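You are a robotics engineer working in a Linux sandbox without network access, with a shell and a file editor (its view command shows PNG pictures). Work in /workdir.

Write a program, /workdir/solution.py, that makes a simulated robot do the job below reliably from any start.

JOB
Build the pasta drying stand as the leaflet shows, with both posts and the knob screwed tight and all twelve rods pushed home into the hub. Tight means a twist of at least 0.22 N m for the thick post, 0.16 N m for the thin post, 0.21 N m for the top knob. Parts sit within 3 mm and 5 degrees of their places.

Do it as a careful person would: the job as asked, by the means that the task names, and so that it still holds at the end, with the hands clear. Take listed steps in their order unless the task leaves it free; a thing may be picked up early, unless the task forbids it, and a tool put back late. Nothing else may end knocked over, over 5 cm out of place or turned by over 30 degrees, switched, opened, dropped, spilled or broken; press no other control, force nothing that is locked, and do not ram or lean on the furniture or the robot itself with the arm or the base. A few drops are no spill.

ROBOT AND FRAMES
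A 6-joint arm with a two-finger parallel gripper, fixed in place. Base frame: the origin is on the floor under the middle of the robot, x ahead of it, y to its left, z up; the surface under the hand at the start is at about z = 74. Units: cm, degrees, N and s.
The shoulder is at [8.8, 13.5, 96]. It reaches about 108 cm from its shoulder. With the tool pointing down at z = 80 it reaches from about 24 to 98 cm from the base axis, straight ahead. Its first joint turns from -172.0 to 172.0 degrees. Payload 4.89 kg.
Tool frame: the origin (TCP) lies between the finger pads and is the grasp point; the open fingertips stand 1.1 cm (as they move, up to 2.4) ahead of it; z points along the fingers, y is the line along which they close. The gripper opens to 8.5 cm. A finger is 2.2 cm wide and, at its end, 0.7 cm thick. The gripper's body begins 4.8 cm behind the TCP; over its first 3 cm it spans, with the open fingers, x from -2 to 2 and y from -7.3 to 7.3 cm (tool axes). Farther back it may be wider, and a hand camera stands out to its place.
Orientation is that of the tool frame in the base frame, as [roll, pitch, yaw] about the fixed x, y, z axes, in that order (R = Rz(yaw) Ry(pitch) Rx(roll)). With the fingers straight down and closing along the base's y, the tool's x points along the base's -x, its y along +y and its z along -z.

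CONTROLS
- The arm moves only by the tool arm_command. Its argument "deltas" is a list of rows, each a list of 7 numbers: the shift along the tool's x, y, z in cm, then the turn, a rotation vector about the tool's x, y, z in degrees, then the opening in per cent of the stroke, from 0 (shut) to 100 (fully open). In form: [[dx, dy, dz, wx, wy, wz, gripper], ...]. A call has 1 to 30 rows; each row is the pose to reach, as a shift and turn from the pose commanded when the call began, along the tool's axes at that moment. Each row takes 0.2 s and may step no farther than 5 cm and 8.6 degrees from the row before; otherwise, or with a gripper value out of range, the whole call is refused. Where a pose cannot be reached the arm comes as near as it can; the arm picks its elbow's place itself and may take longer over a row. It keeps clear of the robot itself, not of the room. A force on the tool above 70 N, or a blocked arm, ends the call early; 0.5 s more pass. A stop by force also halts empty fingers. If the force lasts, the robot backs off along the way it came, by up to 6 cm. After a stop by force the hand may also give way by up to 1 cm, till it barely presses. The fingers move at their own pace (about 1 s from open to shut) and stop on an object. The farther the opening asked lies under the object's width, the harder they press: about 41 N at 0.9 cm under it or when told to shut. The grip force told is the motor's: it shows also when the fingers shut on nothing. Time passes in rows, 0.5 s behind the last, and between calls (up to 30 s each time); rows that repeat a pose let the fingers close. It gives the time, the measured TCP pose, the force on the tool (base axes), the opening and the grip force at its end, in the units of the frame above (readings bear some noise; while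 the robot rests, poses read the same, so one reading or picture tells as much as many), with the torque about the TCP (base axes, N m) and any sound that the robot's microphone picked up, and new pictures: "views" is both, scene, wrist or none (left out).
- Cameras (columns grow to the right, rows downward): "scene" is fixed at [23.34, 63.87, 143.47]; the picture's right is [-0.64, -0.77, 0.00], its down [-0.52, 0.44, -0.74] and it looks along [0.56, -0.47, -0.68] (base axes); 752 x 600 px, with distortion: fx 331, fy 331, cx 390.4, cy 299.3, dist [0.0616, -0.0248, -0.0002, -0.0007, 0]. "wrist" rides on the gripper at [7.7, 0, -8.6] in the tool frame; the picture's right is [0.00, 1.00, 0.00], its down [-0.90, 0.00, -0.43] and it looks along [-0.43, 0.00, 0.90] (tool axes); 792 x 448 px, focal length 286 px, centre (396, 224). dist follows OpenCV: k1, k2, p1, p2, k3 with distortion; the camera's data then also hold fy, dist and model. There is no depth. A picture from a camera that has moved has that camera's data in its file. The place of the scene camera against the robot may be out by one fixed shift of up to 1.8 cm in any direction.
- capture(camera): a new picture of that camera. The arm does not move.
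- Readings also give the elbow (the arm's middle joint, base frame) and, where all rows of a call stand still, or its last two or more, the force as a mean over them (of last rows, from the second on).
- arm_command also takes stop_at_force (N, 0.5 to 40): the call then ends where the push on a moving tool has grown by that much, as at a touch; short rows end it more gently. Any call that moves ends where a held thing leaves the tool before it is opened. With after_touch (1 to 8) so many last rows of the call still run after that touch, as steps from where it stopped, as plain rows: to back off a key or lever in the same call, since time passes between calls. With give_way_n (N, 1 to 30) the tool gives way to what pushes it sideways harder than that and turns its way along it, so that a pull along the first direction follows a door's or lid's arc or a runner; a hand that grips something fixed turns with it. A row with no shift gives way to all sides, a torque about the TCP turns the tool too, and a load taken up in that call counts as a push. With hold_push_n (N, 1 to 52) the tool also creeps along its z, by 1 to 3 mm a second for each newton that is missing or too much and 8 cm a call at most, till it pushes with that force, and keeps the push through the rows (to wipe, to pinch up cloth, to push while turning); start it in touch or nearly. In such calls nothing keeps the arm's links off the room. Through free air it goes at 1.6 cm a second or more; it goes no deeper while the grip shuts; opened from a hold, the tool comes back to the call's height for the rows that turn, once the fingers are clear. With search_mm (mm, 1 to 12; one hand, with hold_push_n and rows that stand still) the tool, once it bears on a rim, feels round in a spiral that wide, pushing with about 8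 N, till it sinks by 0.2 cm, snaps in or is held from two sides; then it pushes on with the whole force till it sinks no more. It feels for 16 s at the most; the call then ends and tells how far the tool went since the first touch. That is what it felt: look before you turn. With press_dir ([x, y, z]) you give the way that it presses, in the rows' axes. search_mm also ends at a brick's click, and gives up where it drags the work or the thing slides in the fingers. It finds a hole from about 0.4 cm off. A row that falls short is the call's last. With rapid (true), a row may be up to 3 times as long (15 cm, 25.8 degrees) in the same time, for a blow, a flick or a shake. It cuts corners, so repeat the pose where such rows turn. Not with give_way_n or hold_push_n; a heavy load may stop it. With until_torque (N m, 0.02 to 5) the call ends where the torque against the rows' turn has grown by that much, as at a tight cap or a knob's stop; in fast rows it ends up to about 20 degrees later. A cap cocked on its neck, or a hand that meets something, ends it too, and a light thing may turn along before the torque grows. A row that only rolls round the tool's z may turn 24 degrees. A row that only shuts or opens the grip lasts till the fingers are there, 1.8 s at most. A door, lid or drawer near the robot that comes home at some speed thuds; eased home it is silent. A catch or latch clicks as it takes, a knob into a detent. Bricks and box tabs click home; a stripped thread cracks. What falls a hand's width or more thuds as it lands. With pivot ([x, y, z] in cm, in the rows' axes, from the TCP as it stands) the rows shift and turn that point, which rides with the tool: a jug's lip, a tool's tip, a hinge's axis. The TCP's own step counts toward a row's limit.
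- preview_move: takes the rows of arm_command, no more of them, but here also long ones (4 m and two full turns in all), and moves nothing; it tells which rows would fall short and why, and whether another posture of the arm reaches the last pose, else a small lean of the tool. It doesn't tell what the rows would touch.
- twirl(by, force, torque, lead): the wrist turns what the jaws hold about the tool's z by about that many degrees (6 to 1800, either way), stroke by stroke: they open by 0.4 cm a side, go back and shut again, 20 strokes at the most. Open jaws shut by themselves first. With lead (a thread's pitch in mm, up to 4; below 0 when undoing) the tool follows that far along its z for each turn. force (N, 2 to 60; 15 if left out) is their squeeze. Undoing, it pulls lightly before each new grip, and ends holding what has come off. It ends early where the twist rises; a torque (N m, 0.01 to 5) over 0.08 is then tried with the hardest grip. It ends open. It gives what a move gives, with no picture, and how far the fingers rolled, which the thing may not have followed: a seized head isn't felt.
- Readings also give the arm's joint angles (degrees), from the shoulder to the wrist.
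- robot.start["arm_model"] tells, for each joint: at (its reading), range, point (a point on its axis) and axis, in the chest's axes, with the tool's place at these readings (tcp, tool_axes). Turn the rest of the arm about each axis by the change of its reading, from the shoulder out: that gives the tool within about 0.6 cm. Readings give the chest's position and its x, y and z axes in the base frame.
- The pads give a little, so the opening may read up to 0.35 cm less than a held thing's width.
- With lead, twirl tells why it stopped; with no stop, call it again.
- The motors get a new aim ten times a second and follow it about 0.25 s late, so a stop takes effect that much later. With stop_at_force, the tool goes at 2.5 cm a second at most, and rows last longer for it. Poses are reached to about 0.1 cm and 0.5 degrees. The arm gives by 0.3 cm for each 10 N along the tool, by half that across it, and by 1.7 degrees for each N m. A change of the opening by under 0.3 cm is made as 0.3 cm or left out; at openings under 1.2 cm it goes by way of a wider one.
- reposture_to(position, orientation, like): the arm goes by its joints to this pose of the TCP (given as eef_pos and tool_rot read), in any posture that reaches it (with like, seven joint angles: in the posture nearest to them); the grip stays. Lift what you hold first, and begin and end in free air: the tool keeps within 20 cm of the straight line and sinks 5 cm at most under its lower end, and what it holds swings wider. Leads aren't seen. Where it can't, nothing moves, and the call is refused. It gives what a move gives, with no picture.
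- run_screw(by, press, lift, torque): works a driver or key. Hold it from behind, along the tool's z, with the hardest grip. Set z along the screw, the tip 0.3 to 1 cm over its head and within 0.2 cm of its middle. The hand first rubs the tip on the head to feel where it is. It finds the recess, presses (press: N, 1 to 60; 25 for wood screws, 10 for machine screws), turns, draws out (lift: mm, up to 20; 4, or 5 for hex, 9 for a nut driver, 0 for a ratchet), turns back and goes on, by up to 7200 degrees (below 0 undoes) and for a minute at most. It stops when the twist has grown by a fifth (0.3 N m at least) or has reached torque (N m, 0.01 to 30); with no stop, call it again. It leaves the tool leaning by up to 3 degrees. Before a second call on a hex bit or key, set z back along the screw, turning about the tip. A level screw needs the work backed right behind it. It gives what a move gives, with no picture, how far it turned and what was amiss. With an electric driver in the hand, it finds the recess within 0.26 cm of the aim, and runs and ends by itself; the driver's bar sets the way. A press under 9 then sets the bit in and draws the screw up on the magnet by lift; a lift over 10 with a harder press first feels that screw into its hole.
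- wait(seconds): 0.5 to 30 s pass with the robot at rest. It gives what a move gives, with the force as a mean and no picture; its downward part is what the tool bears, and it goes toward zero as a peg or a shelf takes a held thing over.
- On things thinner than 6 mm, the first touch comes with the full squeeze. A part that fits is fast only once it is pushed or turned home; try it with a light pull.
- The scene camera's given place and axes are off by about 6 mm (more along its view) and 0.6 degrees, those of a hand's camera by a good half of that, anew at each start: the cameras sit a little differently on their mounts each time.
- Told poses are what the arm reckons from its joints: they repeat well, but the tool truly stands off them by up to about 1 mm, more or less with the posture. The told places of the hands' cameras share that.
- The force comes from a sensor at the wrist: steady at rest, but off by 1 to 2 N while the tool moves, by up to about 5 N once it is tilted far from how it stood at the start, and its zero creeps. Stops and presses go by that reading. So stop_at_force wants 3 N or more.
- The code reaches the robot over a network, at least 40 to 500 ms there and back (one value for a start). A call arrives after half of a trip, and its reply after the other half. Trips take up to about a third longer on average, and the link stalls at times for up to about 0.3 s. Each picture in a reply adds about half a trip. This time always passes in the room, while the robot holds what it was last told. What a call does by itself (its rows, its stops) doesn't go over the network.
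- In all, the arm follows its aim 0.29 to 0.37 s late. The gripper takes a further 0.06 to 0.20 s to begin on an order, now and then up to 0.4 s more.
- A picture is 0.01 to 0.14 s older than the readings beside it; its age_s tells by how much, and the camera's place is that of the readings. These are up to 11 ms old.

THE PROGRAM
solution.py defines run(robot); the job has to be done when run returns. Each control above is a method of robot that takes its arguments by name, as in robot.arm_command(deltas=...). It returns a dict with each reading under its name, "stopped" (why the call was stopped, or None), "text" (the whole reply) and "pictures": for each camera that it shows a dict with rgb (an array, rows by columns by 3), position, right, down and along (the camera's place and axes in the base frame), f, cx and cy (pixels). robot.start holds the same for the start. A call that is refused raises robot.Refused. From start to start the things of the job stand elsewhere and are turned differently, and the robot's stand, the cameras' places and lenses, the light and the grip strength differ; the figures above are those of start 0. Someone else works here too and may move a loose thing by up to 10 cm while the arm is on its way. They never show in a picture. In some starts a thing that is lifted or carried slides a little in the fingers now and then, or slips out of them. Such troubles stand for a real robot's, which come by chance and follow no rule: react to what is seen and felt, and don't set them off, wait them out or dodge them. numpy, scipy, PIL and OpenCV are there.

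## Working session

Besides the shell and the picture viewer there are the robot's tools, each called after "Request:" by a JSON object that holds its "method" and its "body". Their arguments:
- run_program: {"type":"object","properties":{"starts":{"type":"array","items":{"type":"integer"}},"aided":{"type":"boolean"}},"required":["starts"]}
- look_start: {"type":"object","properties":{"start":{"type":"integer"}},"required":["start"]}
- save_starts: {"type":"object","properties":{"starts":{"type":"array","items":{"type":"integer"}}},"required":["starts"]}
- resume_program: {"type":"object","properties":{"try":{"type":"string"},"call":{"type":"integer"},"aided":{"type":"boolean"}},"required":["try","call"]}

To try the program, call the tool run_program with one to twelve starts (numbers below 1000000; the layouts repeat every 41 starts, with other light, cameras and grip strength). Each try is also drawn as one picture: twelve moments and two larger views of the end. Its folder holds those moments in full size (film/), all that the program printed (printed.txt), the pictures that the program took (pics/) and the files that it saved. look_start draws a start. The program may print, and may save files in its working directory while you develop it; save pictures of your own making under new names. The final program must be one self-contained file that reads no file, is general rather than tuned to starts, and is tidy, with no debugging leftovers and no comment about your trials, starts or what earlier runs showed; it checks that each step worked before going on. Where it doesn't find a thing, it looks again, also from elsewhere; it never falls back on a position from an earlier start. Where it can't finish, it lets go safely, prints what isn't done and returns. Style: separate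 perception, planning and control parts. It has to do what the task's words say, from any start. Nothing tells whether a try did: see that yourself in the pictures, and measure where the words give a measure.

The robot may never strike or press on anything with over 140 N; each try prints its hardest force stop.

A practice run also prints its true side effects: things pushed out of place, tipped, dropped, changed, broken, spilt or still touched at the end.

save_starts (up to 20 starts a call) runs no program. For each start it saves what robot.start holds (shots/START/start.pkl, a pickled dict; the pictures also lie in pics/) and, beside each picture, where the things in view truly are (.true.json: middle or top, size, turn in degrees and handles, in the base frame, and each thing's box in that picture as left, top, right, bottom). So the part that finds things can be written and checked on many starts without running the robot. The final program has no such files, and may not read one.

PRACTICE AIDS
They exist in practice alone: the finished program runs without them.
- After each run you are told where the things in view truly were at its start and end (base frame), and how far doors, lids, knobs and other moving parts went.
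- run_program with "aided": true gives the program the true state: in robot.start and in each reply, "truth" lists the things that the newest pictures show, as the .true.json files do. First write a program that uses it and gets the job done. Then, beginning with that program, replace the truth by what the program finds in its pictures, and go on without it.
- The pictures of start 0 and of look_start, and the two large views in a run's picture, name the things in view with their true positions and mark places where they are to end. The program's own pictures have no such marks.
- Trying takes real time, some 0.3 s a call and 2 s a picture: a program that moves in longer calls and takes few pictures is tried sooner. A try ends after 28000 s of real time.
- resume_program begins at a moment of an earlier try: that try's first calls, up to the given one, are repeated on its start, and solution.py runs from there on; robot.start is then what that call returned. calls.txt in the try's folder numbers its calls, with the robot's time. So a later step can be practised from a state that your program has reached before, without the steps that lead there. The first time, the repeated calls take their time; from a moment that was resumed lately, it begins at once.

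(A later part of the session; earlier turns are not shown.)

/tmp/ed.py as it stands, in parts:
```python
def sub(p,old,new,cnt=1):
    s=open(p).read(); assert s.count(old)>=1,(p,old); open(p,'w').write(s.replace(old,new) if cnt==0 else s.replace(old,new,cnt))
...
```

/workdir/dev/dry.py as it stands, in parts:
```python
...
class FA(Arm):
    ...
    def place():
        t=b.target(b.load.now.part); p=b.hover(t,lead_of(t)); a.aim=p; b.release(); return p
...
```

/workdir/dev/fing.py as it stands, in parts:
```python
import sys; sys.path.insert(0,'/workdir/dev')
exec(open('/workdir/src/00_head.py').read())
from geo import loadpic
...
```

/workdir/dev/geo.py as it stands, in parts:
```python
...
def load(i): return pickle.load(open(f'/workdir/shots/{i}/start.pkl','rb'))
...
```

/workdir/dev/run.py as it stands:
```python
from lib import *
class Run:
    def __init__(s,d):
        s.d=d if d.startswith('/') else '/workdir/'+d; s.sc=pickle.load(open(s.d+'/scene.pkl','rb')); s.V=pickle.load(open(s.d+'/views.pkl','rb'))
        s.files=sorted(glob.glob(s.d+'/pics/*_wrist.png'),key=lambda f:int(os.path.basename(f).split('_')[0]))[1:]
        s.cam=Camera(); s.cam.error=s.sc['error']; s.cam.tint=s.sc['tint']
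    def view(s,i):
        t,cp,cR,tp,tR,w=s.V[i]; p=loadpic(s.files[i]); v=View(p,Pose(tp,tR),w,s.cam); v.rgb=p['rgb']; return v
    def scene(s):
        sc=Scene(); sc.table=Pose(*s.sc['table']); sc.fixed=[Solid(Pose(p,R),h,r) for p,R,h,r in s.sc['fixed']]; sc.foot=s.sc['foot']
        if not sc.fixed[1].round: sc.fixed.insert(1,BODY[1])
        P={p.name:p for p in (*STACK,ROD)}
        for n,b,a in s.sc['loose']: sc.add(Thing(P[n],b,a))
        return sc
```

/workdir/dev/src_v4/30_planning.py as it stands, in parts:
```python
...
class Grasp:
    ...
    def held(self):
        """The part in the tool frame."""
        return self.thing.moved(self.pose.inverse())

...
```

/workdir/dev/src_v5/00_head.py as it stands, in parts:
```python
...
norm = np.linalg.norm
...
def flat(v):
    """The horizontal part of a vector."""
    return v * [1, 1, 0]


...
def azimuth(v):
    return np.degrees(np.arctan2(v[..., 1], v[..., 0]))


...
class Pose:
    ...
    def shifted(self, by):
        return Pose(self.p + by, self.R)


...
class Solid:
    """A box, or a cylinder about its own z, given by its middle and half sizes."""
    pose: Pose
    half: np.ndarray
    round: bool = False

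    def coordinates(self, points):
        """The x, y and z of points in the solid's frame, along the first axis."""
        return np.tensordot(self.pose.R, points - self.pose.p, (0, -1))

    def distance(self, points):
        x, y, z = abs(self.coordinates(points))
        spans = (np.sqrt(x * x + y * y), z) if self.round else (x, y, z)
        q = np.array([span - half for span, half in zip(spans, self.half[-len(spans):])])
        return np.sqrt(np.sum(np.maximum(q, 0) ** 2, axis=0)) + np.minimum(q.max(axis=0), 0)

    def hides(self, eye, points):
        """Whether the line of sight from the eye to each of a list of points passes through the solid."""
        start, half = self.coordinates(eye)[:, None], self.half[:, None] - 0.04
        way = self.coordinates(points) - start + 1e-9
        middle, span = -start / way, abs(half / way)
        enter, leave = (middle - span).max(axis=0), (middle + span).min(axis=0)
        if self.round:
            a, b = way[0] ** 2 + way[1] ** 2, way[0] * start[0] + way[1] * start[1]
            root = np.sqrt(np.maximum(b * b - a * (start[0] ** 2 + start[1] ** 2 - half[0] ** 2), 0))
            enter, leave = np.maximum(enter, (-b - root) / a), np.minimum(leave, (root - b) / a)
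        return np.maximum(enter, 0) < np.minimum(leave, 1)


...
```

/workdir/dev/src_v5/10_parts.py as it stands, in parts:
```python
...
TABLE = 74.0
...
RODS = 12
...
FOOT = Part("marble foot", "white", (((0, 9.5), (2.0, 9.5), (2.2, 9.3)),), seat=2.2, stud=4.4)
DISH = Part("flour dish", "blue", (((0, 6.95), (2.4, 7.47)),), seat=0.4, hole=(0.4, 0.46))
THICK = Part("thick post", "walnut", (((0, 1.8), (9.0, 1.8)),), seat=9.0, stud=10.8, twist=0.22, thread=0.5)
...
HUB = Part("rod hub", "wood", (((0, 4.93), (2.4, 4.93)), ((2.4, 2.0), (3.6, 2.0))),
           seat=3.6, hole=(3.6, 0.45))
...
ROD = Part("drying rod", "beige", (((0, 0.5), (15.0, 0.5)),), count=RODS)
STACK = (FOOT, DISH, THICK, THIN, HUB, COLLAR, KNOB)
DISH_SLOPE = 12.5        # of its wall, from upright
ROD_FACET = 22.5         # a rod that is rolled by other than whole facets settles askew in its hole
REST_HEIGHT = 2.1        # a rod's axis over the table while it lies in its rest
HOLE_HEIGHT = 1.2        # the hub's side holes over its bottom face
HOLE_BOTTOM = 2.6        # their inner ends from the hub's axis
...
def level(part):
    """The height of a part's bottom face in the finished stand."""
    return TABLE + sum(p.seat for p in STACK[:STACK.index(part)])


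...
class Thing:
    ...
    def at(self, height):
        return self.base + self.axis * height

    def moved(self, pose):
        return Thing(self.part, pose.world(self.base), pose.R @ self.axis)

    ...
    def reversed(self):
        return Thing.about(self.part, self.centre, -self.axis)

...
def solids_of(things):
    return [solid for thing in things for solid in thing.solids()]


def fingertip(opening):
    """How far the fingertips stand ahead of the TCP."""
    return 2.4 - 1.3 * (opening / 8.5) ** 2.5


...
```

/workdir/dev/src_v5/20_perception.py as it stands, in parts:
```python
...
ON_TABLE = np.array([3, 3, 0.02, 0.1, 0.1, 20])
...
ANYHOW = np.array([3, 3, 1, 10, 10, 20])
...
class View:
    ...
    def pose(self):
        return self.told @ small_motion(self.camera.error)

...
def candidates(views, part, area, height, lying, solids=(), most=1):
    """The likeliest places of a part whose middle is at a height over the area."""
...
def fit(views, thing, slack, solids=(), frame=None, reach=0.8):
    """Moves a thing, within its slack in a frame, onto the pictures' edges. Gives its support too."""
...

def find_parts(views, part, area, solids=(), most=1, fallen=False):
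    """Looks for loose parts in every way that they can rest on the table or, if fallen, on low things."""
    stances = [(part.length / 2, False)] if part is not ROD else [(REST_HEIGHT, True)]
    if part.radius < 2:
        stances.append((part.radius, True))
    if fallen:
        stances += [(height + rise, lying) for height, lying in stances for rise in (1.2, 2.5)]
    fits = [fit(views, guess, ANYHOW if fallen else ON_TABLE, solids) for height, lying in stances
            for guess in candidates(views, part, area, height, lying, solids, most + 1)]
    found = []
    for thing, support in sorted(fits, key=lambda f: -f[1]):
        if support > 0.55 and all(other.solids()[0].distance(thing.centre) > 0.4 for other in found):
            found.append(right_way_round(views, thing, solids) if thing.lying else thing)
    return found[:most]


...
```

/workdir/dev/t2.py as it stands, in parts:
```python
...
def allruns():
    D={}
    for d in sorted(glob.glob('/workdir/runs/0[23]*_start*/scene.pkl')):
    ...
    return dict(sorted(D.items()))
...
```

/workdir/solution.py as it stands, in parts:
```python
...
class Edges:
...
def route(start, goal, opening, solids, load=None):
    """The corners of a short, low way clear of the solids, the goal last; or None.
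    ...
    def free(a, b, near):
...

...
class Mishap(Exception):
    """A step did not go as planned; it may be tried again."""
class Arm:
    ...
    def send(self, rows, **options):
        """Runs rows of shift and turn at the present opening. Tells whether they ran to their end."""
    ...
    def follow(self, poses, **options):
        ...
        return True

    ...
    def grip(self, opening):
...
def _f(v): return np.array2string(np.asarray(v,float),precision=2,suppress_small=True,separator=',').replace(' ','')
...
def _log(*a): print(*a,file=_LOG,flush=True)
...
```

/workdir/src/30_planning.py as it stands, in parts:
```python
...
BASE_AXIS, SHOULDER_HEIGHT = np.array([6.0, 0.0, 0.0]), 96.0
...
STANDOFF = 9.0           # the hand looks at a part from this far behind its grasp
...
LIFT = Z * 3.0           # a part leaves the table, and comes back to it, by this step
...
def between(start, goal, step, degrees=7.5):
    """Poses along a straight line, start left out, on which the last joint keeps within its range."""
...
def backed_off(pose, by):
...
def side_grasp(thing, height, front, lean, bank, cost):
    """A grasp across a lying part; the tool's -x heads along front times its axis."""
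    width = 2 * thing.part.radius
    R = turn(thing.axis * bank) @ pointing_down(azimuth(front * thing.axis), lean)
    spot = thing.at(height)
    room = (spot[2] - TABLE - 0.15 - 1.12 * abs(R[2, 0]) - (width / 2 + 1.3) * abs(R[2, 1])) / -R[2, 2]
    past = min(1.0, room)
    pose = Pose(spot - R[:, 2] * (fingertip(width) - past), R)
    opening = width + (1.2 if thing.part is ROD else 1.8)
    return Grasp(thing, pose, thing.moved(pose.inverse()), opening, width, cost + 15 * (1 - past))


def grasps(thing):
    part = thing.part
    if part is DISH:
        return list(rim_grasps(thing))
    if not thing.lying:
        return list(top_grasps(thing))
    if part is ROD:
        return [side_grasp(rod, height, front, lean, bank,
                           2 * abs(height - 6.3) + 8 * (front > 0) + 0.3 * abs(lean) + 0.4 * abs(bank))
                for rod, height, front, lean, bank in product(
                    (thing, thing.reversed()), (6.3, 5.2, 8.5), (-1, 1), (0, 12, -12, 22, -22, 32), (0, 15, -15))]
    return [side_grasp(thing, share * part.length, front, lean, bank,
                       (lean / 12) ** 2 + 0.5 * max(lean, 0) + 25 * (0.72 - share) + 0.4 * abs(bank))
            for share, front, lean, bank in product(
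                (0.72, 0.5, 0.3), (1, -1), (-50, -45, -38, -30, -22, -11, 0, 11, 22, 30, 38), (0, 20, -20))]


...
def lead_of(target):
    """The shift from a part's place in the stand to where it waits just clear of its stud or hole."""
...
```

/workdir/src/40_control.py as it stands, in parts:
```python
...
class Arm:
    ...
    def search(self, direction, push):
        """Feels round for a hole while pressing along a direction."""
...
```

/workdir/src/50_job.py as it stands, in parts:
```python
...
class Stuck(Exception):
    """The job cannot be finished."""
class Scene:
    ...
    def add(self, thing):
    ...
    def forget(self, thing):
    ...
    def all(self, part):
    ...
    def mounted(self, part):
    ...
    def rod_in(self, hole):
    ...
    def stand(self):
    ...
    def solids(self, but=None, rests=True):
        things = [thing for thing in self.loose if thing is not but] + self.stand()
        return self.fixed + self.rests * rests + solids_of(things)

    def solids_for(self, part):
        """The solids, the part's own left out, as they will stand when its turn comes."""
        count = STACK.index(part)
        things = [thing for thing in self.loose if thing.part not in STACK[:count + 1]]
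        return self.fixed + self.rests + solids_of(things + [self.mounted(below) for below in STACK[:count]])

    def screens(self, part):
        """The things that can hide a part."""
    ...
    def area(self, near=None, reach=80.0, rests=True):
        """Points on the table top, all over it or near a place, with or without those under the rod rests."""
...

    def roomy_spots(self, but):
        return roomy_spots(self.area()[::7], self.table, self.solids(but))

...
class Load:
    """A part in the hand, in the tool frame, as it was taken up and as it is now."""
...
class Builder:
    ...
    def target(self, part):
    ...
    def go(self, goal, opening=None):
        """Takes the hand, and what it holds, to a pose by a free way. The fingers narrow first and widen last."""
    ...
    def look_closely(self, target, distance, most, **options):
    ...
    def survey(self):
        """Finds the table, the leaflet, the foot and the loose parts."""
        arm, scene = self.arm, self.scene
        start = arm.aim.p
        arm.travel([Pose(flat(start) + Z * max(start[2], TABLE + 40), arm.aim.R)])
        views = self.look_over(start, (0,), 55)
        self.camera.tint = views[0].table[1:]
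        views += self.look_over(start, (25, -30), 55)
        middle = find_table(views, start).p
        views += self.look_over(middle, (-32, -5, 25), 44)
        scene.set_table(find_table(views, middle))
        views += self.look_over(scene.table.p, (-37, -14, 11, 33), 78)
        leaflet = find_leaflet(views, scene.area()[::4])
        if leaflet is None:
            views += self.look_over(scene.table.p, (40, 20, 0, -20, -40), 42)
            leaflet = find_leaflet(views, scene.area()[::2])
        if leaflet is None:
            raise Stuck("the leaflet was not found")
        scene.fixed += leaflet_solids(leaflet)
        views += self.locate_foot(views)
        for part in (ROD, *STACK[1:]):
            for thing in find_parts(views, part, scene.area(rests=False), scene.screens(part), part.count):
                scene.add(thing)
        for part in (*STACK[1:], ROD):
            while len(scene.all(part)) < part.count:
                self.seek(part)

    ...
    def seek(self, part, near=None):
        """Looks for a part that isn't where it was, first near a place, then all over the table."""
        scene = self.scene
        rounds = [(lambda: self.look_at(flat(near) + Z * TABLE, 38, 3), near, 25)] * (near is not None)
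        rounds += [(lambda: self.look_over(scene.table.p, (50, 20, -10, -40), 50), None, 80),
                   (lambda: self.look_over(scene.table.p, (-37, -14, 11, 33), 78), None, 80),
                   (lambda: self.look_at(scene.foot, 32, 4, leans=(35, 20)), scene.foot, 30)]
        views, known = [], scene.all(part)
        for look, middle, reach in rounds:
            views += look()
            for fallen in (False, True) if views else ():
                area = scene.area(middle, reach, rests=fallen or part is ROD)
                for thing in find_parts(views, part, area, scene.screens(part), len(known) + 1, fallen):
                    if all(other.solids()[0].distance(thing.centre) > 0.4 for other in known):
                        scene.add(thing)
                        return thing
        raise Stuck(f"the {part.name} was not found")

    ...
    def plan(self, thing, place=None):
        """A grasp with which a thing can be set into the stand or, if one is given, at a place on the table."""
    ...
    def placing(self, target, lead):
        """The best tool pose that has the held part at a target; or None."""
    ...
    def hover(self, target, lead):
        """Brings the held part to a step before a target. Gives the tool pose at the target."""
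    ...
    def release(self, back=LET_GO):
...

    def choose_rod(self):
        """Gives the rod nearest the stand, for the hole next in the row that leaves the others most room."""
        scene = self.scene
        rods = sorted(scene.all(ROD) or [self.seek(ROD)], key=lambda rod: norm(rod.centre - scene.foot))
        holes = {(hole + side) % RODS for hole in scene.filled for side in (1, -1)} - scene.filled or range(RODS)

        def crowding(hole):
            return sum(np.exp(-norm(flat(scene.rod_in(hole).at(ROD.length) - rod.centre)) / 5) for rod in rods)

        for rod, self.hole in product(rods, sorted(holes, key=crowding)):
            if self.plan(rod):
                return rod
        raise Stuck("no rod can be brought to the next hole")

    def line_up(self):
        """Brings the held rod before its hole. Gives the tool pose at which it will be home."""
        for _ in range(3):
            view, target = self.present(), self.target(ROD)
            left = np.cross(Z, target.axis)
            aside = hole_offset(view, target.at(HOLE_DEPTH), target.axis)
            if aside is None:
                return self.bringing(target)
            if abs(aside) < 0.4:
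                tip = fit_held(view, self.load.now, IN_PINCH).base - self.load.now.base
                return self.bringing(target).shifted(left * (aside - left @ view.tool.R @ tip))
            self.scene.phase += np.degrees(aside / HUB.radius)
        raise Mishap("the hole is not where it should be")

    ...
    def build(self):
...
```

```bash
cd /workdir; PYTHONPATH=dev python3 - <<'E'
from ed import *
P='src/30_planning.py'
sub(P,'''                for rod, height, front, lean, bank in product(
                    (thing, thing.reversed()), (6.3, 5.2, 8.5), (-1, 1), (0, 12, -12, 22, -22, 32), (0, 15, -15))]''',
'''                for rod, height, front, lean, bank in product(
                    (thing, thing.reversed()), (6.3, 5.2, 7.4, 8.5, 10), (-1, 1),
                    (0, 12, -12, 22, -22, 32, -32, -42), (0, 15, -15))]''')
J='src/50_job.py'
between(J,'    def choose_rod(self):','    def line_up','''    def choose_rod(self):
        """Gives the rod nearest the stand and chooses a hole next in the row for it.

        Holes at the limit of reach come first, and those whose rods would hang over loose ones last.
        """
        scene = self.scene
        rods = sorted(scene.all(ROD) or [self.seek(ROD)], key=lambda rod: norm(rod.centre - scene.foot))
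        holes = {(hole + side) % RODS for hole in scene.filled for side in (1, -1)} - scene.filled or range(RODS)

        def rank(hole):
            end = flat(scene.rod_in(hole).at(ROD.length))
            crowding = sum(np.exp(-norm(end - flat(rod.centre)) / 5) for rod in rods)
            return crowding - 0.1 * max(norm(end - BASE_AXIS) - 95, 0)

        for rod, self.hole in product(rods, sorted(holes, key=rank)):
            if self.plan(rod):
                return rod
        raise Stuck("no rod can be brought to the next hole")

''')
E
cd dev; cat > dry2.py <<'E'
"""rods only, for several hub phases"""
from dry import *
from t2 import allruns
def rods(sc,phase):
    b=Builder.__new__(Builder); b.scene=sc; b.arm=a=FA(); a.b=b; b.load=None; b.hole=None; b.failed=[]; notes=[]
    sc.built=list(STACK); sc.tight=set(STACK); sc.loose=sc.all(ROD); sc.phase=phase
    try:
        for i in range(len(sc.loose)):
            t0=time.time(); t=b.choose_rod(); g=b.plan(t); b.go(backed_off(g.pose,STANDOFF),g.opening); a.aim=g.pose; sc.forget(t); b.load=Load(g,g.held,g.held,1,g.held); a.opening=0
            a.aim=a.aim.shifted(LIFT); T=b.target(ROD); p=b.hover(T,lead_of(T)); a.aim=p; b.release(); sc.filled.add(b.hole)
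            if g.cost>22 or time.time()-t0>5: notes.append('%d:c%.0f h%.0f l%.0f b%.0f %.0fs'%(i,g.cost,abs(g.held.base@g.held.axis),np.degrees(np.arcsin(g.held.axis[2])),np.degrees(np.arcsin(p.R[2,1])),time.time()-t0))
        n=len(b.look_closely(sc.mounted(HUB).centre,30,3))
        if n<3: notes.append('final %d'%n)
    except (Stuck,Mishap) as e: notes.append('FAILED at %d: %s'%(i,e))
    return notes
if __name__=='__main__':
    A=allruns()
    for k in sys.argv[1:]:
        for ph in (0,7.5,15,22.5):
            sc=Run(A[int(k)]).scene(); print(k,ph,*rods(sc,azimuth(sc.foot-BASE_AXIS)+ph),sep='; ',flush=True)
E
grep -n "def allruns" -A8 t2.py; (OMP_NUM_THREADS=1 timeout 560 python3 dry2.py 32 28 12 6 35 15 > /tmp/d0.txt 2>&1 &  OMP_NUM_THREADS=1 timeout 560 python3 dry2.py 39 21 31 27 8 37 > /tmp/d1.txt 2>&1; wait); cat /tmp/d0.txt /tmp/d1.txt | cut -c1-250
```

```text
2:def allruns():
3-    D={}
4-    for d in sorted(glob.glob('/workdir/runs/0[23]*_start*/scene.pkl')):
5-        if d.split('/')[-2]>='023': D[int(d.split('start')[1].split('/')[0])%41]=os.path.dirname(d)
6-    return dict(sorted(D.items()))
7-if __name__=='__main__':
8-  for k,d in allruns().items():
9-    sc=Run(d).scene(); out=[]
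10-    for part in STACK[1:]:
32; 0; 0:c40 h9 l32 b7 6s; final 1
32; 7.5; 0:c30 h6 l22 b30 5s; 1:c24 h5 l12 b-23 3s; final 1
32; 15; 0:c33 h6 l22 b-38 3s; 1:c27 h7 l22 b15 5s; final 1
32; 22.5; 0:c43 h8 l32 b30 6s; final 1
28; 0
28; 7.5
28; 15; 0:c22 h6 l0 b23 3s
28; 22.5; 0:c25 h5 l-0 b-45 4s
12; 0
12; 7.5
12; 15
12; 22.5
6; 0
6; 7.5
6; 15
6; 22.5
35; 0; 1:c23 h7 l22 b15 1s
35; 7.5; 1:c23 h7 l22 b15 1s; 2:c56 h9 l-42 b0 1s
35; 15; 1:c23 h7 l22 b-7 1s
35; 22.5; 1:c23 h7 l22 b-7 1s
15; 0; 0:c35 h8 l-32 b15 2s; 1:c33 h11 l-22 b-0 2s
15; 7.5; 0:c35 h8 l-32 b15 2s; 1:c36 h11 l-22 b0 2s
15; 15; 0:c35 h8 l-32 b15 2s; 1:c36 h11 l-22 b0 2s
15; 22.5; 0:c35 h8 l-32 b15 2s; 1:c33 h11 l-22 b-0 2s
39; 0
39; 7.5
39; 15
39; 22.5
21; 0
21; 7.5
21; 15
21; 22.5
31; 0
31; 7.5
31; 15
31; 22.5
27; 0
27; 7.5
27; 15
27; 22.5
8; 0; 0:c29 h9 l-22 b15 1s; 1:c29 h7 l-22 b0 1s
8; 7.5; 0:c29 h9 l-22 b15 1s; 1:c29 h7 l-22 b0 1s
8; 15; 0:c30 h9 l-22 b15 1s; 1:c29 h7 l-22 b0 1s
8; 22.5; 0:c23 h9 l-22 b-7 1s; 1:c25 h8 l22 b-0 0s
37; 0; 0:c36 h9 l-32 b-7 2s; 1:c35 h6 l22 b23 1s; 7:c28 h9 l-32 b8 1s
37; 7.5; 0:c36 h9 l-32 b-7 2s; 1:c36 h6 l22 b23 1s; 7:c22 h9 l-32 b-0 1s
37; 15; 0:c44 h7 l32 b-38 2s; 1:c29 h9 l-22 b-0 2s; 7:c24 h7 l-32 b8 1s
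37; 22.5; 0:c45 h7 l32 b-38 2s; 1:c29 h9 l-22 b-0 2s; 7:c26 h8 l-32 b8 1s
```

```bash
cd /workdir/dev; cat > t14.py <<'E'
from run import *
import re
out=[]
for d in sorted(glob.glob('/workdir/runs/03[3458]_start*')):
    try: V=pickle.load(open(d+'/views.pkl','rb')); L=open(d+'/log.txt').read().split('\n')
    except Exception: continue
    cur=''
    for i,l in enumerate(L):
        if l.startswith('>> take'): cur=l
        if 'take/feel' in l and 'drying rod' in cur and L[i+1].startswith(' look'):
            t,cp,cR,tp,tR,w=V[int(L[i+1].split()[1])]
            low=min((tp+tR@[x,y,fingertip(w)])[2] for x in(-1.12,1.12) for y in (-w/2-.75,w/2+.75))
            if low<75.0 or 'stopped' in l: out.append((round(low,2),round(np.degrees(np.arcsin(tR[2,0]))),round(np.degrees(np.arcsin(tR[2,1]))),'STOP' if 'stopped' in l else '',re.search(r'F (\S+)',l)[1],d[-11:]))
for o in sorted(out)[:14]: print(*o)
print([o for o in out if o[3]])
E
python3 t14.py
```

```text
74.17 0 0  [1.,0.3,-0.8] 033_start39
74.22 0 0  [0.1,0.1,0.4] 035_start22
74.49 -21 15  [-0.1,-1.5,5.5] 034_start13
74.5 -21 15  [-0.4,-2.7,4.5] 033_start13
74.53 -21 15 STOP [0.3,1.7,-0.1] 038_start49
74.53 11 -15  [1.4,-0.4,3.7] 038_start73
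74.54 -21 15 STOP [0.4,0.1,0.8] /035_start8
74.54 11 -15  [-0.1,0.4,1.6] 038_start73
74.56 -31 15 STOP [0.3,-0.4,-0.8] 038_start43
74.63 12 -15 STOP [-0.7,0.3,0.3] 033_start28
74.65 0 15  [-0.1,0.8,1.2] 038_start71
74.66 0 -15  [0.7,0.3,1.3] 038_start73
74.67 0 -15  [-0.7,-1.2,0.3] 038_start44
74.68 -32 0  [-0.3,0.2,1.1] 033_start37
[(np.float64(74.63), 12, -15, 'STOP', '[-0.7,0.3,0.3]', '033_start28'), (np.float64(74.54), -21, 15, 'STOP', '[0.4,0.1,0.8]', '/035_start8'), (np.float64(74.56), -31, 15, 'STOP', '[0.3,-0.4,-0.8]', '038_start43'), (np.float64(74.53), -21, 15, 'STOP', '[0.3,1.7,-0.1]', '038_start49')]
```

```bash
cd /workdir; PYTHONPATH=dev python3 - <<'E'
from ed import *
P='src/30_planning.py'
sub(P,'''    room = (spot[2] - TABLE - 0.15 - 1.12''','''    floor = max(TABLE, spot[2] - REST_DEPTH) if thing.part is ROD else TABLE
    room = (spot[2] - floor - 0.15 - 1.12''')
sub('src/10_parts.py','''HOLE_HEIGHT = 1.2 ''','''REST_DEPTH = 1.5         # and over the rest's bottom
HOLE_HEIGHT = 1.2 ''')
E
cd dev; cat > t15.py <<'E'
from run import *
import re
for d in sorted(glob.glob('/workdir/runs/0[23]*_start*')):
    try: foot=pickle.load(open(d+'/scene.pkl','rb'))['foot']; L=open(d+'/log.txt').read().split('\n')
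    except Exception: continue
    n=0; cur=''; lift=None
    for i,l in enumerate(L):
        if l.startswith('>> take') or l.startswith('>> pick'): cur=l[8:].strip(); n+=1
        m=re.match(r' c\d+ t(\d+) (\S+) (\d+) \[(.*?)\]',l)
        if not m: continue
        p=np.array(m[4].split(','),float)
        if m[2] in('take/grip','pick/grip'): lift=(int(m[1]),p)
        if 'held thing left' in l and lift:
            print(d[-11:],'pick',n,cur,m[2],re.search(r'row (\d+)',l)[1]+'/'+m[3],'dt',int(m[1])-lift[0],'from pick %.0f'%norm(p-lift[1]),'to stand %.0f z %.0f'%(norm(flat(p-foot)),p[2]))
E
python3 t15.py
```

```text
/023_start5 pick 3 thin post thin post pick/travel 3/3 dt 2 from pick 2 to stand 29 z 87
030_start16 pick 2 thick post go/travel 9/23 dt 4 from pick 9 to stand 15 z 84
033_start11 pick 1 flour dish go/travel 6/20 dt 4 from pick 15 to stand 27 z 84
033_start11 pick 6 rod hub pick/travel 3/3 dt 1 from pick 3 to stand 40 z 82
033_start16 pick 3 thin post pick/travel 3/3 dt 2 from pick 3 to stand 24 z 87
033_start17 pick 4 thin post pick/travel 3/3 dt 2 from pick 3 to stand 31 z 87
033_start39 pick 12 drying rod go/travel 8/9 dt 13 from pick 41 to stand 13 z 97
034_start11 pick 3 thick post go/travel 15/24 dt 6 from pick 17 to stand 11 z 88
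034_start11 pick 4 thick post thick post pick/travel 3/3 dt 2 from pick 3 to stand 15 z 80
034_start13 pick 4 thin post go/travel 16/18 dt 6 from pick 46 to stand 0 z 102
034_start39 pick 6 rod hub go/travel 8/17 dt 4 from pick 28 to stand 19 z 99
035_start22 pick 1 flour dish go/travel 6/14 dt 4 from pick 18 to stand 9 z 84
035_start22 pick 8 brass collar go/travel 5/16 dt 3 from pick 16 to stand 18 z 92
035_start22 pick 20 drying rod go/travel 10/12 dt 5 from pick 33 to stand 15 z 95
038_start42 pick 5 rod hub go/travel 6/17 dt 3 from pick 20 to stand 26 z 94
038_start49 pick 2 top knob top knob go/travel 15/15 dt 6 from pick 49 to stand 23 z 80
038_start49 pick 5 rod hub pick/travel 3/3 dt 2 from pick 3 to stand 60 z 82
038_start61 pick 3 brass collar brass collar go/travel 24/26 dt 6 from pick 64 to stand 46 z 82
038_start61 pick 4 thick post go/travel 12/23 dt 4 from pick 14 to stand 8 z 88
038_start61 pick 6 thin post pick/travel 3/3 dt 2 from pick 3 to stand 23 z 87
```

```bash
cd /workdir; PYTHONPATH=dev python3 - <<'E'
from ed import *
H='src/00_head.py'
sub(H,'''    round: bool = False

''','''    round: bool = False
    bore: float = 0.0     # the inner radius of a ring

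''')
sub(H,'''        q = np.array([span - half for span, half in zip(spans, self.half[-len(spans):])])
''','''        q = np.array([span - half for span, half in zip(spans, self.half[-len(spans):])])
        if self.bore:
            q[0] = np.maximum(q[0], self.bore - spans[0])
''')
P='src/10_parts.py'
sub(P,'''def fingertip(opening):''','''def obstacles_of(things):
    """The solids of things, with the dish's inside left free."""
    return [replace(solid, bore=DISH_INSIDE * (thing.part is DISH)) for thing in things for solid in thing.solids()]


def fingertip(opening):''')
sub(P,'''ROD_FACET = 22.5 ''','''DISH_INSIDE = 6.6        # its inner radius
ROD_FACET = 22.5 ''')
Q='src/20_perception.py'
between(Q,'def find_parts(','    found = []\n    for thing, support in sorted(fits','''def find_parts(views, part, area, solids, most, floors, fallen=False):
    """Looks for loose parts that rest on floors at some heights over the table; fallen ones may be tilted."""
    stances = [(part.length / 2, False)] * (part is not ROD) + [(part.radius, True)] * (part.radius < 2)
    guesses = [guess for floor, (height, lying) in product(floors, stances)
               for guess in candidates(views, part, area, floor + height, lying, solids, most + 1)]
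    fits = [fit(views, guess, ON_TABLE, solids) for guess in guesses]
    for guess in guesses * fallen:
        thing, support = fit(views, guess, ANYHOW, solids)
        fits.append((thing, support - 0.06))
''')
J='src/50_job.py'
sub(J,"return self.fixed + self.rests * rests + solids_of(things)","return self.fixed + self.rests * rests + obstacles_of(things)")
sub(J,"return self.fixed + self.rests + solids_of(things + [self.mounted","return self.fixed + self.rests + obstacles_of(things + [self.mounted")
sub(J,'''    def roomy_spots(self, but):''','''    def floors(self, near):
        """The heights over the table at which a part may have come to rest, anywhere or near a place."""
        heights = [0, REST_HEIGHT - ROD.radius]
        if near is not None and norm(flat(near - self.foot)) < 30:
            heights += [level(THICK) - TABLE, FOOT.seat + DISH.length]
            heights += [level(HUB) + HUB.length - TABLE] * (HUB in self.built)
            heights += [level(HUB) + HOLE_HEIGHT + ROD.radius - TABLE] * bool(self.filled)
        return heights

    def roomy_spots(self, but):''')
sub(J,'''            for thing in find_parts(views, part, scene.area(rests=False), scene.screens(part), part.count):
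''','''            floors = scene.floors(None) if part is ROD else [0]
            for thing in find_parts(views, part, scene.area(rests=False), scene.screens(part), part.count, floors):
''')
between(J,"        views, known = [], scene.all(part)\n","        raise Stuck(f\"the {part.name} was not found\")",'''        views, known = [], [thing for thing in scene.loose + scene.stand() if thing.part is part]
        for look, middle, reach in rounds:
            views += look()
            if not views:
                continue
            for thing in find_parts(views, part, scene.area(middle, reach), scene.screens(part), len(known) + 1,
                                    scene.floors(middle), fallen=True):
                if all(other.solids()[0].distance(thing.centre) > 0.4 for other in known):
                    scene.add(thing)
                    return thing
''')
open('dev/drop.py','w').write('''

# ---- practice only: drop parts near the stand
_rng=np.random.default_rng(int(time.time()*1000)%2**31); _dropped={}
_hover=Builder.hover
def hover(self,target,lead):
    part=target.part; n=len(self.scene.filled); key=(part.name,n)
    if lead is not LIFT and key not in _dropped and part.name in _PARTS and (part is not ROD or n in _ROUNDS):
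        _dropped[key]=1; pose=self.placing(target,lead); goal=pose.shifted(lead)
        corners=route(self.arm.aim,goal,self.arm.width,self.scene.solids(),self.load.now); poses=[]
        for a,b in zip([self.arm.aim,*corners],corners): poses+=between(a,b,3.5)
        near=[i for i,p in enumerate(poses) if norm(flat(self.load.now.moved(p).centre-self.scene.foot))<(11 if part is not ROD else 18)]
        i=int(_rng.choice(near)); self.arm.follow(poses[:i+1]); t=self.load.now.moved(self.arm.pose)
        self.arm.grip(self.arm.width+1.2); self.arm.send(np.zeros((5,6))); self.arm.grip(0)
        _log('## drop',part.name,_f(t.centre-self.scene.foot),_f(t.axis)); raise Mishap('practice drop of the '+part.name)
    return _hover(self,target,lead)
Builder.hover=hover
_seek=Builder.seek
def seek(self,*a):
    t0=time.process_time(); t=_seek(self,*a); _log('## found',t.part.name,_f(t.centre-self.scene.foot),_f(t.axis),'cpu %.0f'%(time.process_time()-t0)); return t
Builder.seek=seek
_fill=Builder.fill
def fill(self,count):
    if count>_LAST: raise Stuck('practice ends')
    return _fill(self,count)
Builder.fill=fill
''')
E
cat > drop.sh <<'E'
#!/bin/bash
cd /workdir; ./build.sh all; cat dev/drop.py >> solution.py; echo "_PARTS='$1'; _ROUNDS=($2); _LAST=$3" >> solution.py; python3 -m py_compile solution.py
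E
chmod +x drop.sh; ./drop.sh "flour dish thick post thin post rod hub brass collar top knob" "-1," 0; grep -n "find_parts" dev/*.py | cut -c1-100
```

```text
dev/hook.py:23:    if who not in('<listcomp>','<genexpr>','find_parts'): _log('  fit',who,thing.part
dev/replay.py:25:        t=time.process_time(); f=find_parts(views,part,sc.area(rests=False),sc.scre
```

Request:
{"method": "run_program", "body": {"starts": [5,7,9,10,12,14,18,23]}}

```text
start 5: the program ran to its end; ended at 713 s after 350 calls; force stops 0; side effects: none; picture: runs/039_start5/film.png
truly, at the start (base frame, cm): marble foot middle [54.6, -35.4, 76.2], turned 77.0 degrees; flour dish middle [95.1, -23.3, 75.2], turned -143.0 degrees; rod hub middle [38.7, -73.7, 75.8], turned 86.0 degrees; brass collar middle [71.7, -20.9, 74.5], turned 81.0 degrees; drying rod middle [70.6, 1.4, 76.1], turned -29.0 degrees; drying rod middle [69.0, -1.5, 76.1], turned -29.0 degrees; drying rod middle [67.5, -4.3, 76.1], turned -29.0 degrees; drying rod middle [66.0, -7.1, 76.1], turned -29.0 degrees; drying rod middle [64.4, -9.9, 76.1], turned -29.0 degrees; drying rod middle [62.9, -12.7, 76.1], turned -29.0 degrees; drying rod middle [31.9, -39.0, 76.1], turned -27.0 degrees; drying rod middle [30.4, -41.8, 76.1], turned -27.0 degrees; drying rod middle [28.9, -44.6, 76.1], turned -27.0 degrees; drying rod middle [27.5, -47.5, 76.1], turned -27.0 degrees; drying rod middle [26.0, -50.3, 76.1], turned -27.0 degrees; drying rod middle [24.6, -53.2, 76.1], turned -27.0 degrees
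truly, at the end (base frame, cm): marble foot middle [53.9, -35.6, 76.2], turned 72.0 degrees; flour dish middle [53.8, -35.6, 77.4], turned -173.0 degrees; rod hub middle [53.9, -35.6, 95.9], turned 49.0 degrees; brass collar middle [59.9, -12.3, 75.1], turned 116.0 degrees; drying rod middle [70.5, 1.4, 76.1], turned -30.0 degrees; drying rod middle [69.0, -1.4, 76.1], turned -29.0 degrees; drying rod middle [67.4, -4.2, 76.1], turned -29.0 degrees; drying rod middle [65.9, -7.0, 76.1], turned -29.0 degrees; drying rod middle [64.3, -9.8, 76.1], turned -29.0 degrees; drying rod middle [62.7, -11.7, 76.5], turned -37.0 degrees; drying rod middle [31.9, -39.0, 76.1], turned -27.0 degrees; drying rod middle [30.4, -41.8, 76.1], turned -27.0 degrees; drying rod middle [28.9, -44.6, 76.1], turned -27.0 degrees; drying rod middle [27.5, -47.5, 76.1], turned -27.0 degrees; drying rod middle [26.0, -50.3, 76.1], turned -27.0 degrees; drying rod middle [24.6, -53.2, 76.1], turned -27.0 degrees
Trying again: practice drop of the flour dish.
Trying again: practice drop of the thick post.
Trying again: practice drop of the thin post.
Trying again: practice drop of the rod hub.
Trying again: practice drop of the brass collar.
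Not finished, as the brass collar is out of reach: brass collar not on, top knob not on, 12 rods not home.

start 7: the program ran to its end; ended at 543 s after 267 calls; force stops 0; side effects: none; picture: runs/039_start7/film.png
truly, at the start (base frame, cm): marble foot middle [52.9, -30.5, 76.2], turned 97.0 degrees; flour dish middle [95.6, -19.5, 75.2], turned 114.0 degrees; rod hub middle [53.1, -80.7, 75.8], turned 91.0 degrees; brass collar middle [71.0, -38.9, 74.5], turned -54.0 degrees; drying rod middle [84.2, -3.5, 76.1], turned -80.0 degrees; drying rod middle [81.1, -4.1, 76.1], turned -80.0 degrees; drying rod middle [77.9, -4.7, 76.1], turned -80.0 degrees; drying rod middle [74.8, -5.2, 76.1], turned -80.0 degrees; drying rod middle [71.6, -5.8, 76.1], turned -80.0 degrees; drying rod middle [68.5, -6.3, 76.1], turned -80.0 degrees; drying rod middle [33.3, -45.3, 76.1], turned -23.0 degrees; drying rod middle [32.1, -48.2, 76.1], turned -23.0 degrees; drying rod middle [30.8, -51.2, 76.1], turned -23.0 degrees; drying rod middle [29.6, -54.1, 76.1], turned -23.0 degrees; drying rod middle [28.3, -57.1, 76.1], turned -23.0 degrees; drying rod middle [27.1, -60.0, 76.1], turned -23.0 degrees
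truly, at the end (base frame, cm): marble foot middle [52.9, -30.4, 76.2], turned 97.0 degrees; flour dish middle [52.9, -30.5, 77.4], turned 85.0 degrees; rod hub middle [53.0, -40.3, 78.8], turned 111.0 degrees; brass collar middle [71.0, -38.9, 74.5], turned -54.0 degrees; drying rod middle [84.2, -3.5, 76.1], turned -80.0 degrees; drying rod middle [81.1, -4.1, 76.1], turned -80.0 degrees; drying rod middle [77.9, -4.7, 76.1], turned -80.0 degrees; drying rod middle [74.8, -5.2, 76.1], turned -80.0 degrees; drying rod middle [71.6, -5.8, 76.1], turned -80.0 degrees; drying rod middle [68.5, -6.3, 76.1], turned -80.0 degrees; drying rod middle [33.3, -45.3, 76.1], turned -23.0 degrees; drying rod middle [32.1, -48.2, 76.1], turned -23.0 degrees; drying rod middle [30.8, -51.2, 76.1], turned -23.0 degrees; drying rod middle [29.6, -54.1, 76.1], turned -23.0 degrees; drying rod middle [28.3, -57.1, 76.1], turned -23.0 degrees; drying rod middle [27.1, -60.0, 76.1], turned -23.0 degrees
Trying again: practice drop of the flour dish.
Trying again: practice drop of the thick post.
Trying again: practice drop of the thin post.
Trying again: practice drop of the rod hub.
Not finished, as the rod hub was not found: rod hub not on, brass collar not on, top knob not on, 12 rods not home.

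start 9: the program ran to its end; ended at 524 s after 246 calls; force stops 0; side effects: none; picture: runs/039_start9/film.png
truly, at the start (base frame, cm): marble foot middle [55.6, -34.0, 76.2], turned 143.0 degrees; flour dish middle [93.1, -18.7, 75.2], turned -120.0 degrees; rod hub middle [44.5, -71.5, 75.8], turned 88.0 degrees; brass collar middle [85.5, -7.9, 74.5], turned -161.0 degrees; drying rod middle [69.8, 0.8, 76.1], turned -38.0 degrees; drying rod middle [67.8, -1.8, 76.1], turned -38.0 degrees; drying rod middle [65.9, -4.3, 76.1], turned -38.0 degrees; drying rod middle [63.9, -6.8, 76.1], turned -38.0 degrees; drying rod middle [62.0, -9.4, 76.1], turned -38.0 degrees; drying rod middle [60.0, -11.9, 76.1], turned -38.0 degrees; drying rod middle [37.3, -41.5, 76.1], turned -33.0 degrees; drying rod middle [35.5, -44.1, 76.1], turned -33.0 degrees; drying rod middle [33.8, -46.8, 76.1], turned -33.0 degrees; drying rod middle [32.0, -49.5, 76.1], turned -33.0 degrees; drying rod middle [30.3, -52.2, 76.1], turned -33.0 degrees; drying rod middle [28.5, -54.8, 76.1], turned -33.0 degrees
truly, at the end (base frame, cm): 
Trying again: practice drop of the flour dish.
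Trying again: practice drop of the thick post.
Trying again: practice drop of the thin post.
Trying again: the rod hub is not between the fingers.
Trying again: practice drop of the rod hub.
Not finished, as the rod hub was not found: rod hub not on, brass collar not on, top knob not on, 12 rods not home.

start 10: the program ran to its end; ended at 616 s after 324 calls; force stops 0; side effects: none; picture: runs/039_start10/film.png
truly, at the start (base frame, cm): marble foot middle [66.6, -32.9, 76.2], turned -160.0 degrees; flour dish middle [102.3, -21.9, 75.2], turned -81.0 degrees; rod hub middle [53.6, -70.6, 75.8], turned 100.0 degrees; brass collar middle [77.9, -53.1, 74.5], turned 103.0 degrees; drying rod middle [86.1, 2.6, 76.1], turned -11.0 degrees; drying rod middle [85.5, -0.5, 76.1], turned -11.0 degrees; drying rod middle [84.9, -3.7, 76.1], turned -11.0 degrees; drying rod middle [84.3, -6.8, 76.1], turned -11.0 degrees; drying rod middle [83.6, -9.9, 76.1], turned -11.0 degrees; drying rod middle [83.0, -13.1, 76.1], turned -11.0 degrees; drying rod middle [47.6, -40.4, 76.1], turned -31.0 degrees; drying rod middle [45.9, -43.2, 76.1], turned -31.0 degrees; drying rod middle [44.3, -45.9, 76.1], turned -31.0 degrees; drying rod middle [42.6, -48.7, 76.1], turned -31.0 degrees; drying rod middle [41.0, -51.4, 76.1], turned -31.0 degrees; drying rod middle [39.3, -54.1, 76.1], turned -31.0 degrees
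truly, at the end (base frame, cm): 
Trying again: practice drop of the flour dish.
Trying again: practice drop of the thick post.
Trying again: practice drop of the thin post.
Trying again: practice drop of the rod hub.
Trying again: the rod hub is not in the hand.
Trying again: the rod hub is not in the hand.
Trying again: the rod hub is not in the hand.
Trying again: the rod hub is not in the hand.
Trying again: the rod hub is not in the hand.
Not finished, as a step failed again and again: rod hub not on, brass collar not on, top knob not on, 12 rods not home.

start 12: the program ran to its end; ended at 205 s after 99 calls; force stops 0; side effects: ps low on the floor; picture: runs/039_start12/film.png
truly, at the start (base frame, cm): marble foot middle [71.6, -35.4, 76.2], turned -147.0 degrees; flour dish middle [104.8, -20.8, 75.2], turned -54.0 degrees; rod hub middle [56.5, -76.8, 75.8], turned -19.0 degrees; brass collar middle [87.1, -21.7, 74.5], turned 127.0 degrees; drying rod middle [88.1, 2.2, 76.1], turned -37.0 degrees; drying rod middle [86.1, -0.4, 76.1], turned -37.0 degrees; drying rod middle [84.2, -3.0, 76.1], turned -37.0 degrees; drying rod middle [82.3, -5.5, 76.1], turned -37.0 degrees; drying rod middle [80.4, -8.1, 76.1], turned -37.0 degrees; drying rod middle [78.5, -10.7, 76.1], turned -37.0 degrees; drying rod middle [53.7, -44.5, 76.1], turned -78.0 degrees; drying rod middle [50.6, -45.2, 76.1], turned -78.0 degrees; drying rod middle [47.5, -45.8, 76.1], turned -78.0 degrees; drying rod middle [44.3, -46.4, 76.1], turned -78.0 degrees; drying rod middle [41.2, -47.1, 76.1], turned -78.0 degrees; drying rod middle [38.0, -47.7, 76.1], turned -78.0 degrees
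truly, at the end (base frame, cm): marble foot middle [71.6, -35.4, 76.2], turned -147.0 degrees; flour dish middle [71.6, -35.4, 77.4], turned -70.0 degrees; rod hub middle [56.5, -76.8, 75.8], turned -19.0 degrees; brass collar middle [87.1, -21.7, 74.5], turned 127.0 degrees; drying rod middle [88.1, 2.2, 76.1], turned -37.0 degrees; drying rod middle [86.1, -0.4, 76.1], turned -37.0 degrees; drying rod middle [84.2, -3.0, 76.1], turned -37.0 degrees; drying rod middle [82.3, -5.5, 76.1], turned -37.0 degrees; drying rod middle [80.4, -8.1, 76.1], turned -37.0 degrees; drying rod middle [78.5, -10.7, 76.1], turned -37.0 degrees; drying rod middle [53.7, -44.5, 76.1], turned -78.0 degrees; drying rod middle [50.6, -45.2, 76.1], turned -78.0 degrees; drying rod middle [47.5, -45.8, 76.1], turned -78.0 degrees; drying rod middle [44.3, -46.4, 76.1], turned -78.0 degrees; drying rod middle [41.2, -47.1, 76.1], turned -78.0 degrees; drying rod middle [38.0, -47.7, 76.1], turned -78.0 degrees
Trying again: practice drop of the flour dish.
Trying again: practice drop of the thick post.
Not finished, as the thick post was not found: thick post not on, thin post not on, rod hub not on, brass collar not on, top knob not on, 12 rods not home.

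start 14: the program ran to its end; ended at 805 s after 355 calls; force stops 0; side effects: none; picture: runs/039_start14/film.png
truly, at the start (base frame, cm): marble foot middle [69.0, -24.5, 76.2], turned -36.0 degrees; flour dish middle [99.0, -15.0, 75.2], turned -147.0 degrees; rod hub middle [53.4, -65.9, 75.8], turned 155.0 degrees; brass collar middle [63.8, -5.9, 74.5], turned -61.0 degrees; drying rod middle [86.0, 17.5, 76.1], turned -54.0 degrees; drying rod middle [83.4, 15.7, 76.1], turned -54.0 degrees; drying rod middle [80.8, 13.8, 76.1], turned -54.0 degrees; drying rod middle [78.2, 11.9, 76.1], turned -54.0 degrees; drying rod middle [75.6, 10.0, 76.1], turned -54.0 degrees; drying rod middle [73.0, 8.1, 76.1], turned -54.0 degrees; drying rod middle [45.4, -21.8, 76.1], turned -52.0 degrees; drying rod middle [42.9, -23.8, 76.1], turned -52.0 degrees; drying rod middle [40.4, -25.8, 76.1], turned -52.0 degrees; drying rod middle [37.9, -27.7, 76.1], turned -52.0 degrees; drying rod middle [35.3, -29.7, 76.1], turned -52.0 degrees; drying rod middle [32.8, -31.7, 76.1], turned -52.0 degrees
truly, at the end (base frame, cm): marble foot middle [69.1, -24.4, 76.2], turned -36.0 degrees; flour dish middle [69.1, -24.5, 77.4], turned -161.0 degrees; rod hub middle [71.0, -43.3, 75.8], turned -172.0 degrees; brass collar middle [63.8, -5.9, 74.5], turned -61.0 degrees; drying rod middle [86.0, 17.5, 76.1], turned -54.0 degrees; drying rod middle [83.4, 15.7, 76.1], turned -54.0 degrees; drying rod middle [80.8, 13.8, 76.1], turned -54.0 degrees; drying rod middle [78.2, 11.9, 76.1], turned -54.0 degrees; drying rod middle [75.6, 10.0, 76.1], turned -54.0 degrees; drying rod middle [73.0, 8.1, 76.1], turned -54.0 degrees; drying rod middle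 [45.4, -21.8, 76.1], turned -52.0 degrees; drying rod middle [42.9, -23.8, 76.1], turned -52.0 degrees; drying rod middle [40.4, -25.8, 76.1], turned -52.0 degrees; drying rod middle [37.9, -27.7, 76.1], turned -52.0 degrees; drying rod middle [35.3, -29.7, 76.1], turned -52.0 degrees; drying rod middle [32.8, -31.7, 76.1], turned -52.0 degrees
Trying again: the flour dish is not between the fingers.
Trying again: practice drop of the flour dish.
Trying again: practice drop of the thick post.
Trying again: practice drop of the thin post.
Trying again: practice drop of the rod hub.
Trying again: the rod hub is not between the fingers.
Trying again: the rod hub is not in the hand.
Trying again: the rod hub is not in the hand.
Trying again: the rod hub is not in the hand.
Trying again: the rod hub is not between the fingers.
Not finished, as a step failed again and again: rod hub not on, brass collar not on, top knob not on, 12 rods not home.

start 18: the program ran to its end; ended at 560 s after 286 calls; force stops 0; side effects: none; picture: runs/039_start18/film.png
truly, at the start (base frame, cm): marble foot middle [65.9, -38.8, 76.2], turned -27.0 degrees; flour dish middle [91.0, -20.6, 75.2], turned -138.0 degrees; rod hub middle [53.3, -75.2, 75.8], turned 131.0 degrees; brass collar middle [72.2, -22.0, 74.5], turned -46.0 degrees; drying rod middle [80.3, 1.1, 76.1], turned -40.0 degrees; drying rod middle [78.2, -1.3, 76.1], turned -40.0 degrees; drying rod middle [76.1, -3.8, 76.1], turned -40.0 degrees; drying rod middle [74.1, -6.2, 76.1], turned -40.0 degrees; drying rod middle [72.0, -8.7, 76.1], turned -40.0 degrees; drying rod middle [70.0, -11.1, 76.1], turned -40.0 degrees; drying rod middle [40.4, -37.0, 76.1], turned -54.0 degrees; drying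 rod middle [37.9, -38.9, 76.1], turned -54.0 degrees; drying rod middle [35.3, -40.8, 76.1], turned -54.0 degrees; drying rod middle [32.7, -42.7, 76.1], turned -54.0 degrees; drying rod middle [30.1, -44.5, 76.1], turned -54.0 degrees; drying rod middle [27.5, -46.4, 76.1], turned -54.0 degrees
truly, at the end (base frame, cm): marble foot middle [65.9, -38.8, 76.2], turned -27.0 degrees; flour dish middle [65.9, -38.8, 77.4], turned -159.0 degrees; rod hub middle [66.4, -56.1, 75.8], turned -149.0 degrees; brass collar middle [72.2, -22.0, 74.5], turned -46.0 degrees; drying rod middle [80.3, 1.1, 76.1], turned -40.0 degrees; drying rod middle [78.2, -1.3, 76.1], turned -40.0 degrees; drying rod middle [76.1, -3.8, 76.1], turned -40.0 degrees; drying rod middle [74.1, -6.2, 76.1], turned -40.0 degrees; drying rod middle [72.0, -8.7, 76.1], turned -40.0 degrees; drying rod middle [70.0, -11.1, 76.1], turned -40.0 degrees; drying rod middle [40.3, -36.9, 76.1], turned -54.0 degrees; drying rod middle [37.9, -38.9, 76.1], turned -54.0 degrees; drying rod middle [35.3, -40.8, 76.1], turned -54.0 degrees; drying rod middle [32.7, -42.7, 76.1], turned -54.0 degrees; drying rod middle [30.1, -44.5, 76.1], turned -54.0 degrees; drying rod middle [27.5, -46.4, 76.1], turned -54.0 degrees
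Trying again: practice drop of the flour dish.
Trying again: practice drop of the thick post.
Trying again: practice drop of the thin post.
Trying again: practice drop of the rod hub.
Trying again: the rod hub is not in the hand.
Trying again: the rod hub is not in the hand.
Trying again: the rod hub is not in the hand.
Trying again: the rod hub is not in the hand.
Trying again: the rod hub is not in the hand.
Not finished, as a step failed again and again: rod hub not on, brass collar not on, top knob not on, 12 rods not home.

start 23: the program ran to its end; ended at 939 s after 397 calls; force stops 0; side effects: none; picture: runs/039_start23/film.png
truly, at the start (base frame, cm): marble foot middle [64.7, -21.7, 76.2], turned 174.0 degrees; flour dish middle [93.4, -14.9, 75.2], turned 45.0 degrees; rod hub middle [20.8, -55.4, 75.8], turned 155.0 degrees; brass collar middle [102.2, -5.0, 74.5], turned 177.0 degrees; drying rod middle [83.6, 9.0, 76.1], turned -31.0 degrees; drying rod middle [81.9, 6.3, 76.1], turned -31.0 degrees; drying rod middle [80.3, 3.5, 76.1], turned -31.0 degrees; drying rod middle [78.6, 0.8, 76.1], turned -31.0 degrees; drying rod middle [77.0, -2.0, 76.1], turned -31.0 degrees; drying rod middle [75.4, -4.7, 76.1], turned -31.0 degrees; drying rod middle [46.5, -40.5, 76.1], turned -21.0 degrees; drying rod middle [45.4, -43.5, 76.1], turned -21.0 degrees; drying rod middle [44.3, -46.5, 76.1], turned -21.0 degrees; drying rod middle [43.1, -49.5, 76.1], turned -21.0 degrees; drying rod middle [42.0, -52.5, 76.1], turned -21.0 degrees; drying rod middle [40.9, -55.5, 76.1], turned -21.0 degrees
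truly, at the end (base frame, cm): marble foot middle [64.7, -21.6, 76.2], turned 174.0 degrees; flour dish middle [64.7, -21.6, 77.4], turned 38.0 degrees; rod hub middle [64.8, -21.6, 95.9], turned -143.0 degrees; brass collar middle [64.8, -21.6, 98.2], turned 157.0 degrees; drying rod middle [83.6, 9.0, 76.1], turned -31.0 degrees; drying rod middle [81.9, 6.3, 76.1], turned -31.0 degrees; drying rod middle [80.3, 3.5, 76.1], turned -31.0 degrees; drying rod middle [78.6, 0.8, 76.1], turned -31.0 degrees; drying rod middle [77.0, -2.0, 76.1], turned -31.0 degrees; drying rod middle [75.4, -4.7, 76.1], turned -31.0 degrees; drying rod middle [46.5, -40.5, 76.1], turned -21.0 degrees; drying rod middle [45.4, -43.5, 76.1], turned -21.0 degrees; drying rod middle [44.3, -46.5, 76.1], turned -21.0 degrees; drying rod middle [43.1, -49.5, 76.1], turned -21.0 degrees; drying rod middle [42.0, -52.5, 76.1], turned -21.0 degrees; drying rod middle [40.9, -55.5, 76.1], turned -21.0 degrees
Trying again: practice drop of the flour dish.
Trying again: practice drop of the thick post.
Trying again: a move was stopped: stopped in row 3: the held thing left the tool; the commanded pose is now the measured one.
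Trying again: practice drop of the thin post.
Trying again: practice drop of the rod hub.
Trying again: practice drop of the brass collar.
Trying again: practice drop of the top knob.
Not finished, as practice ends: 12 rods not home.
```

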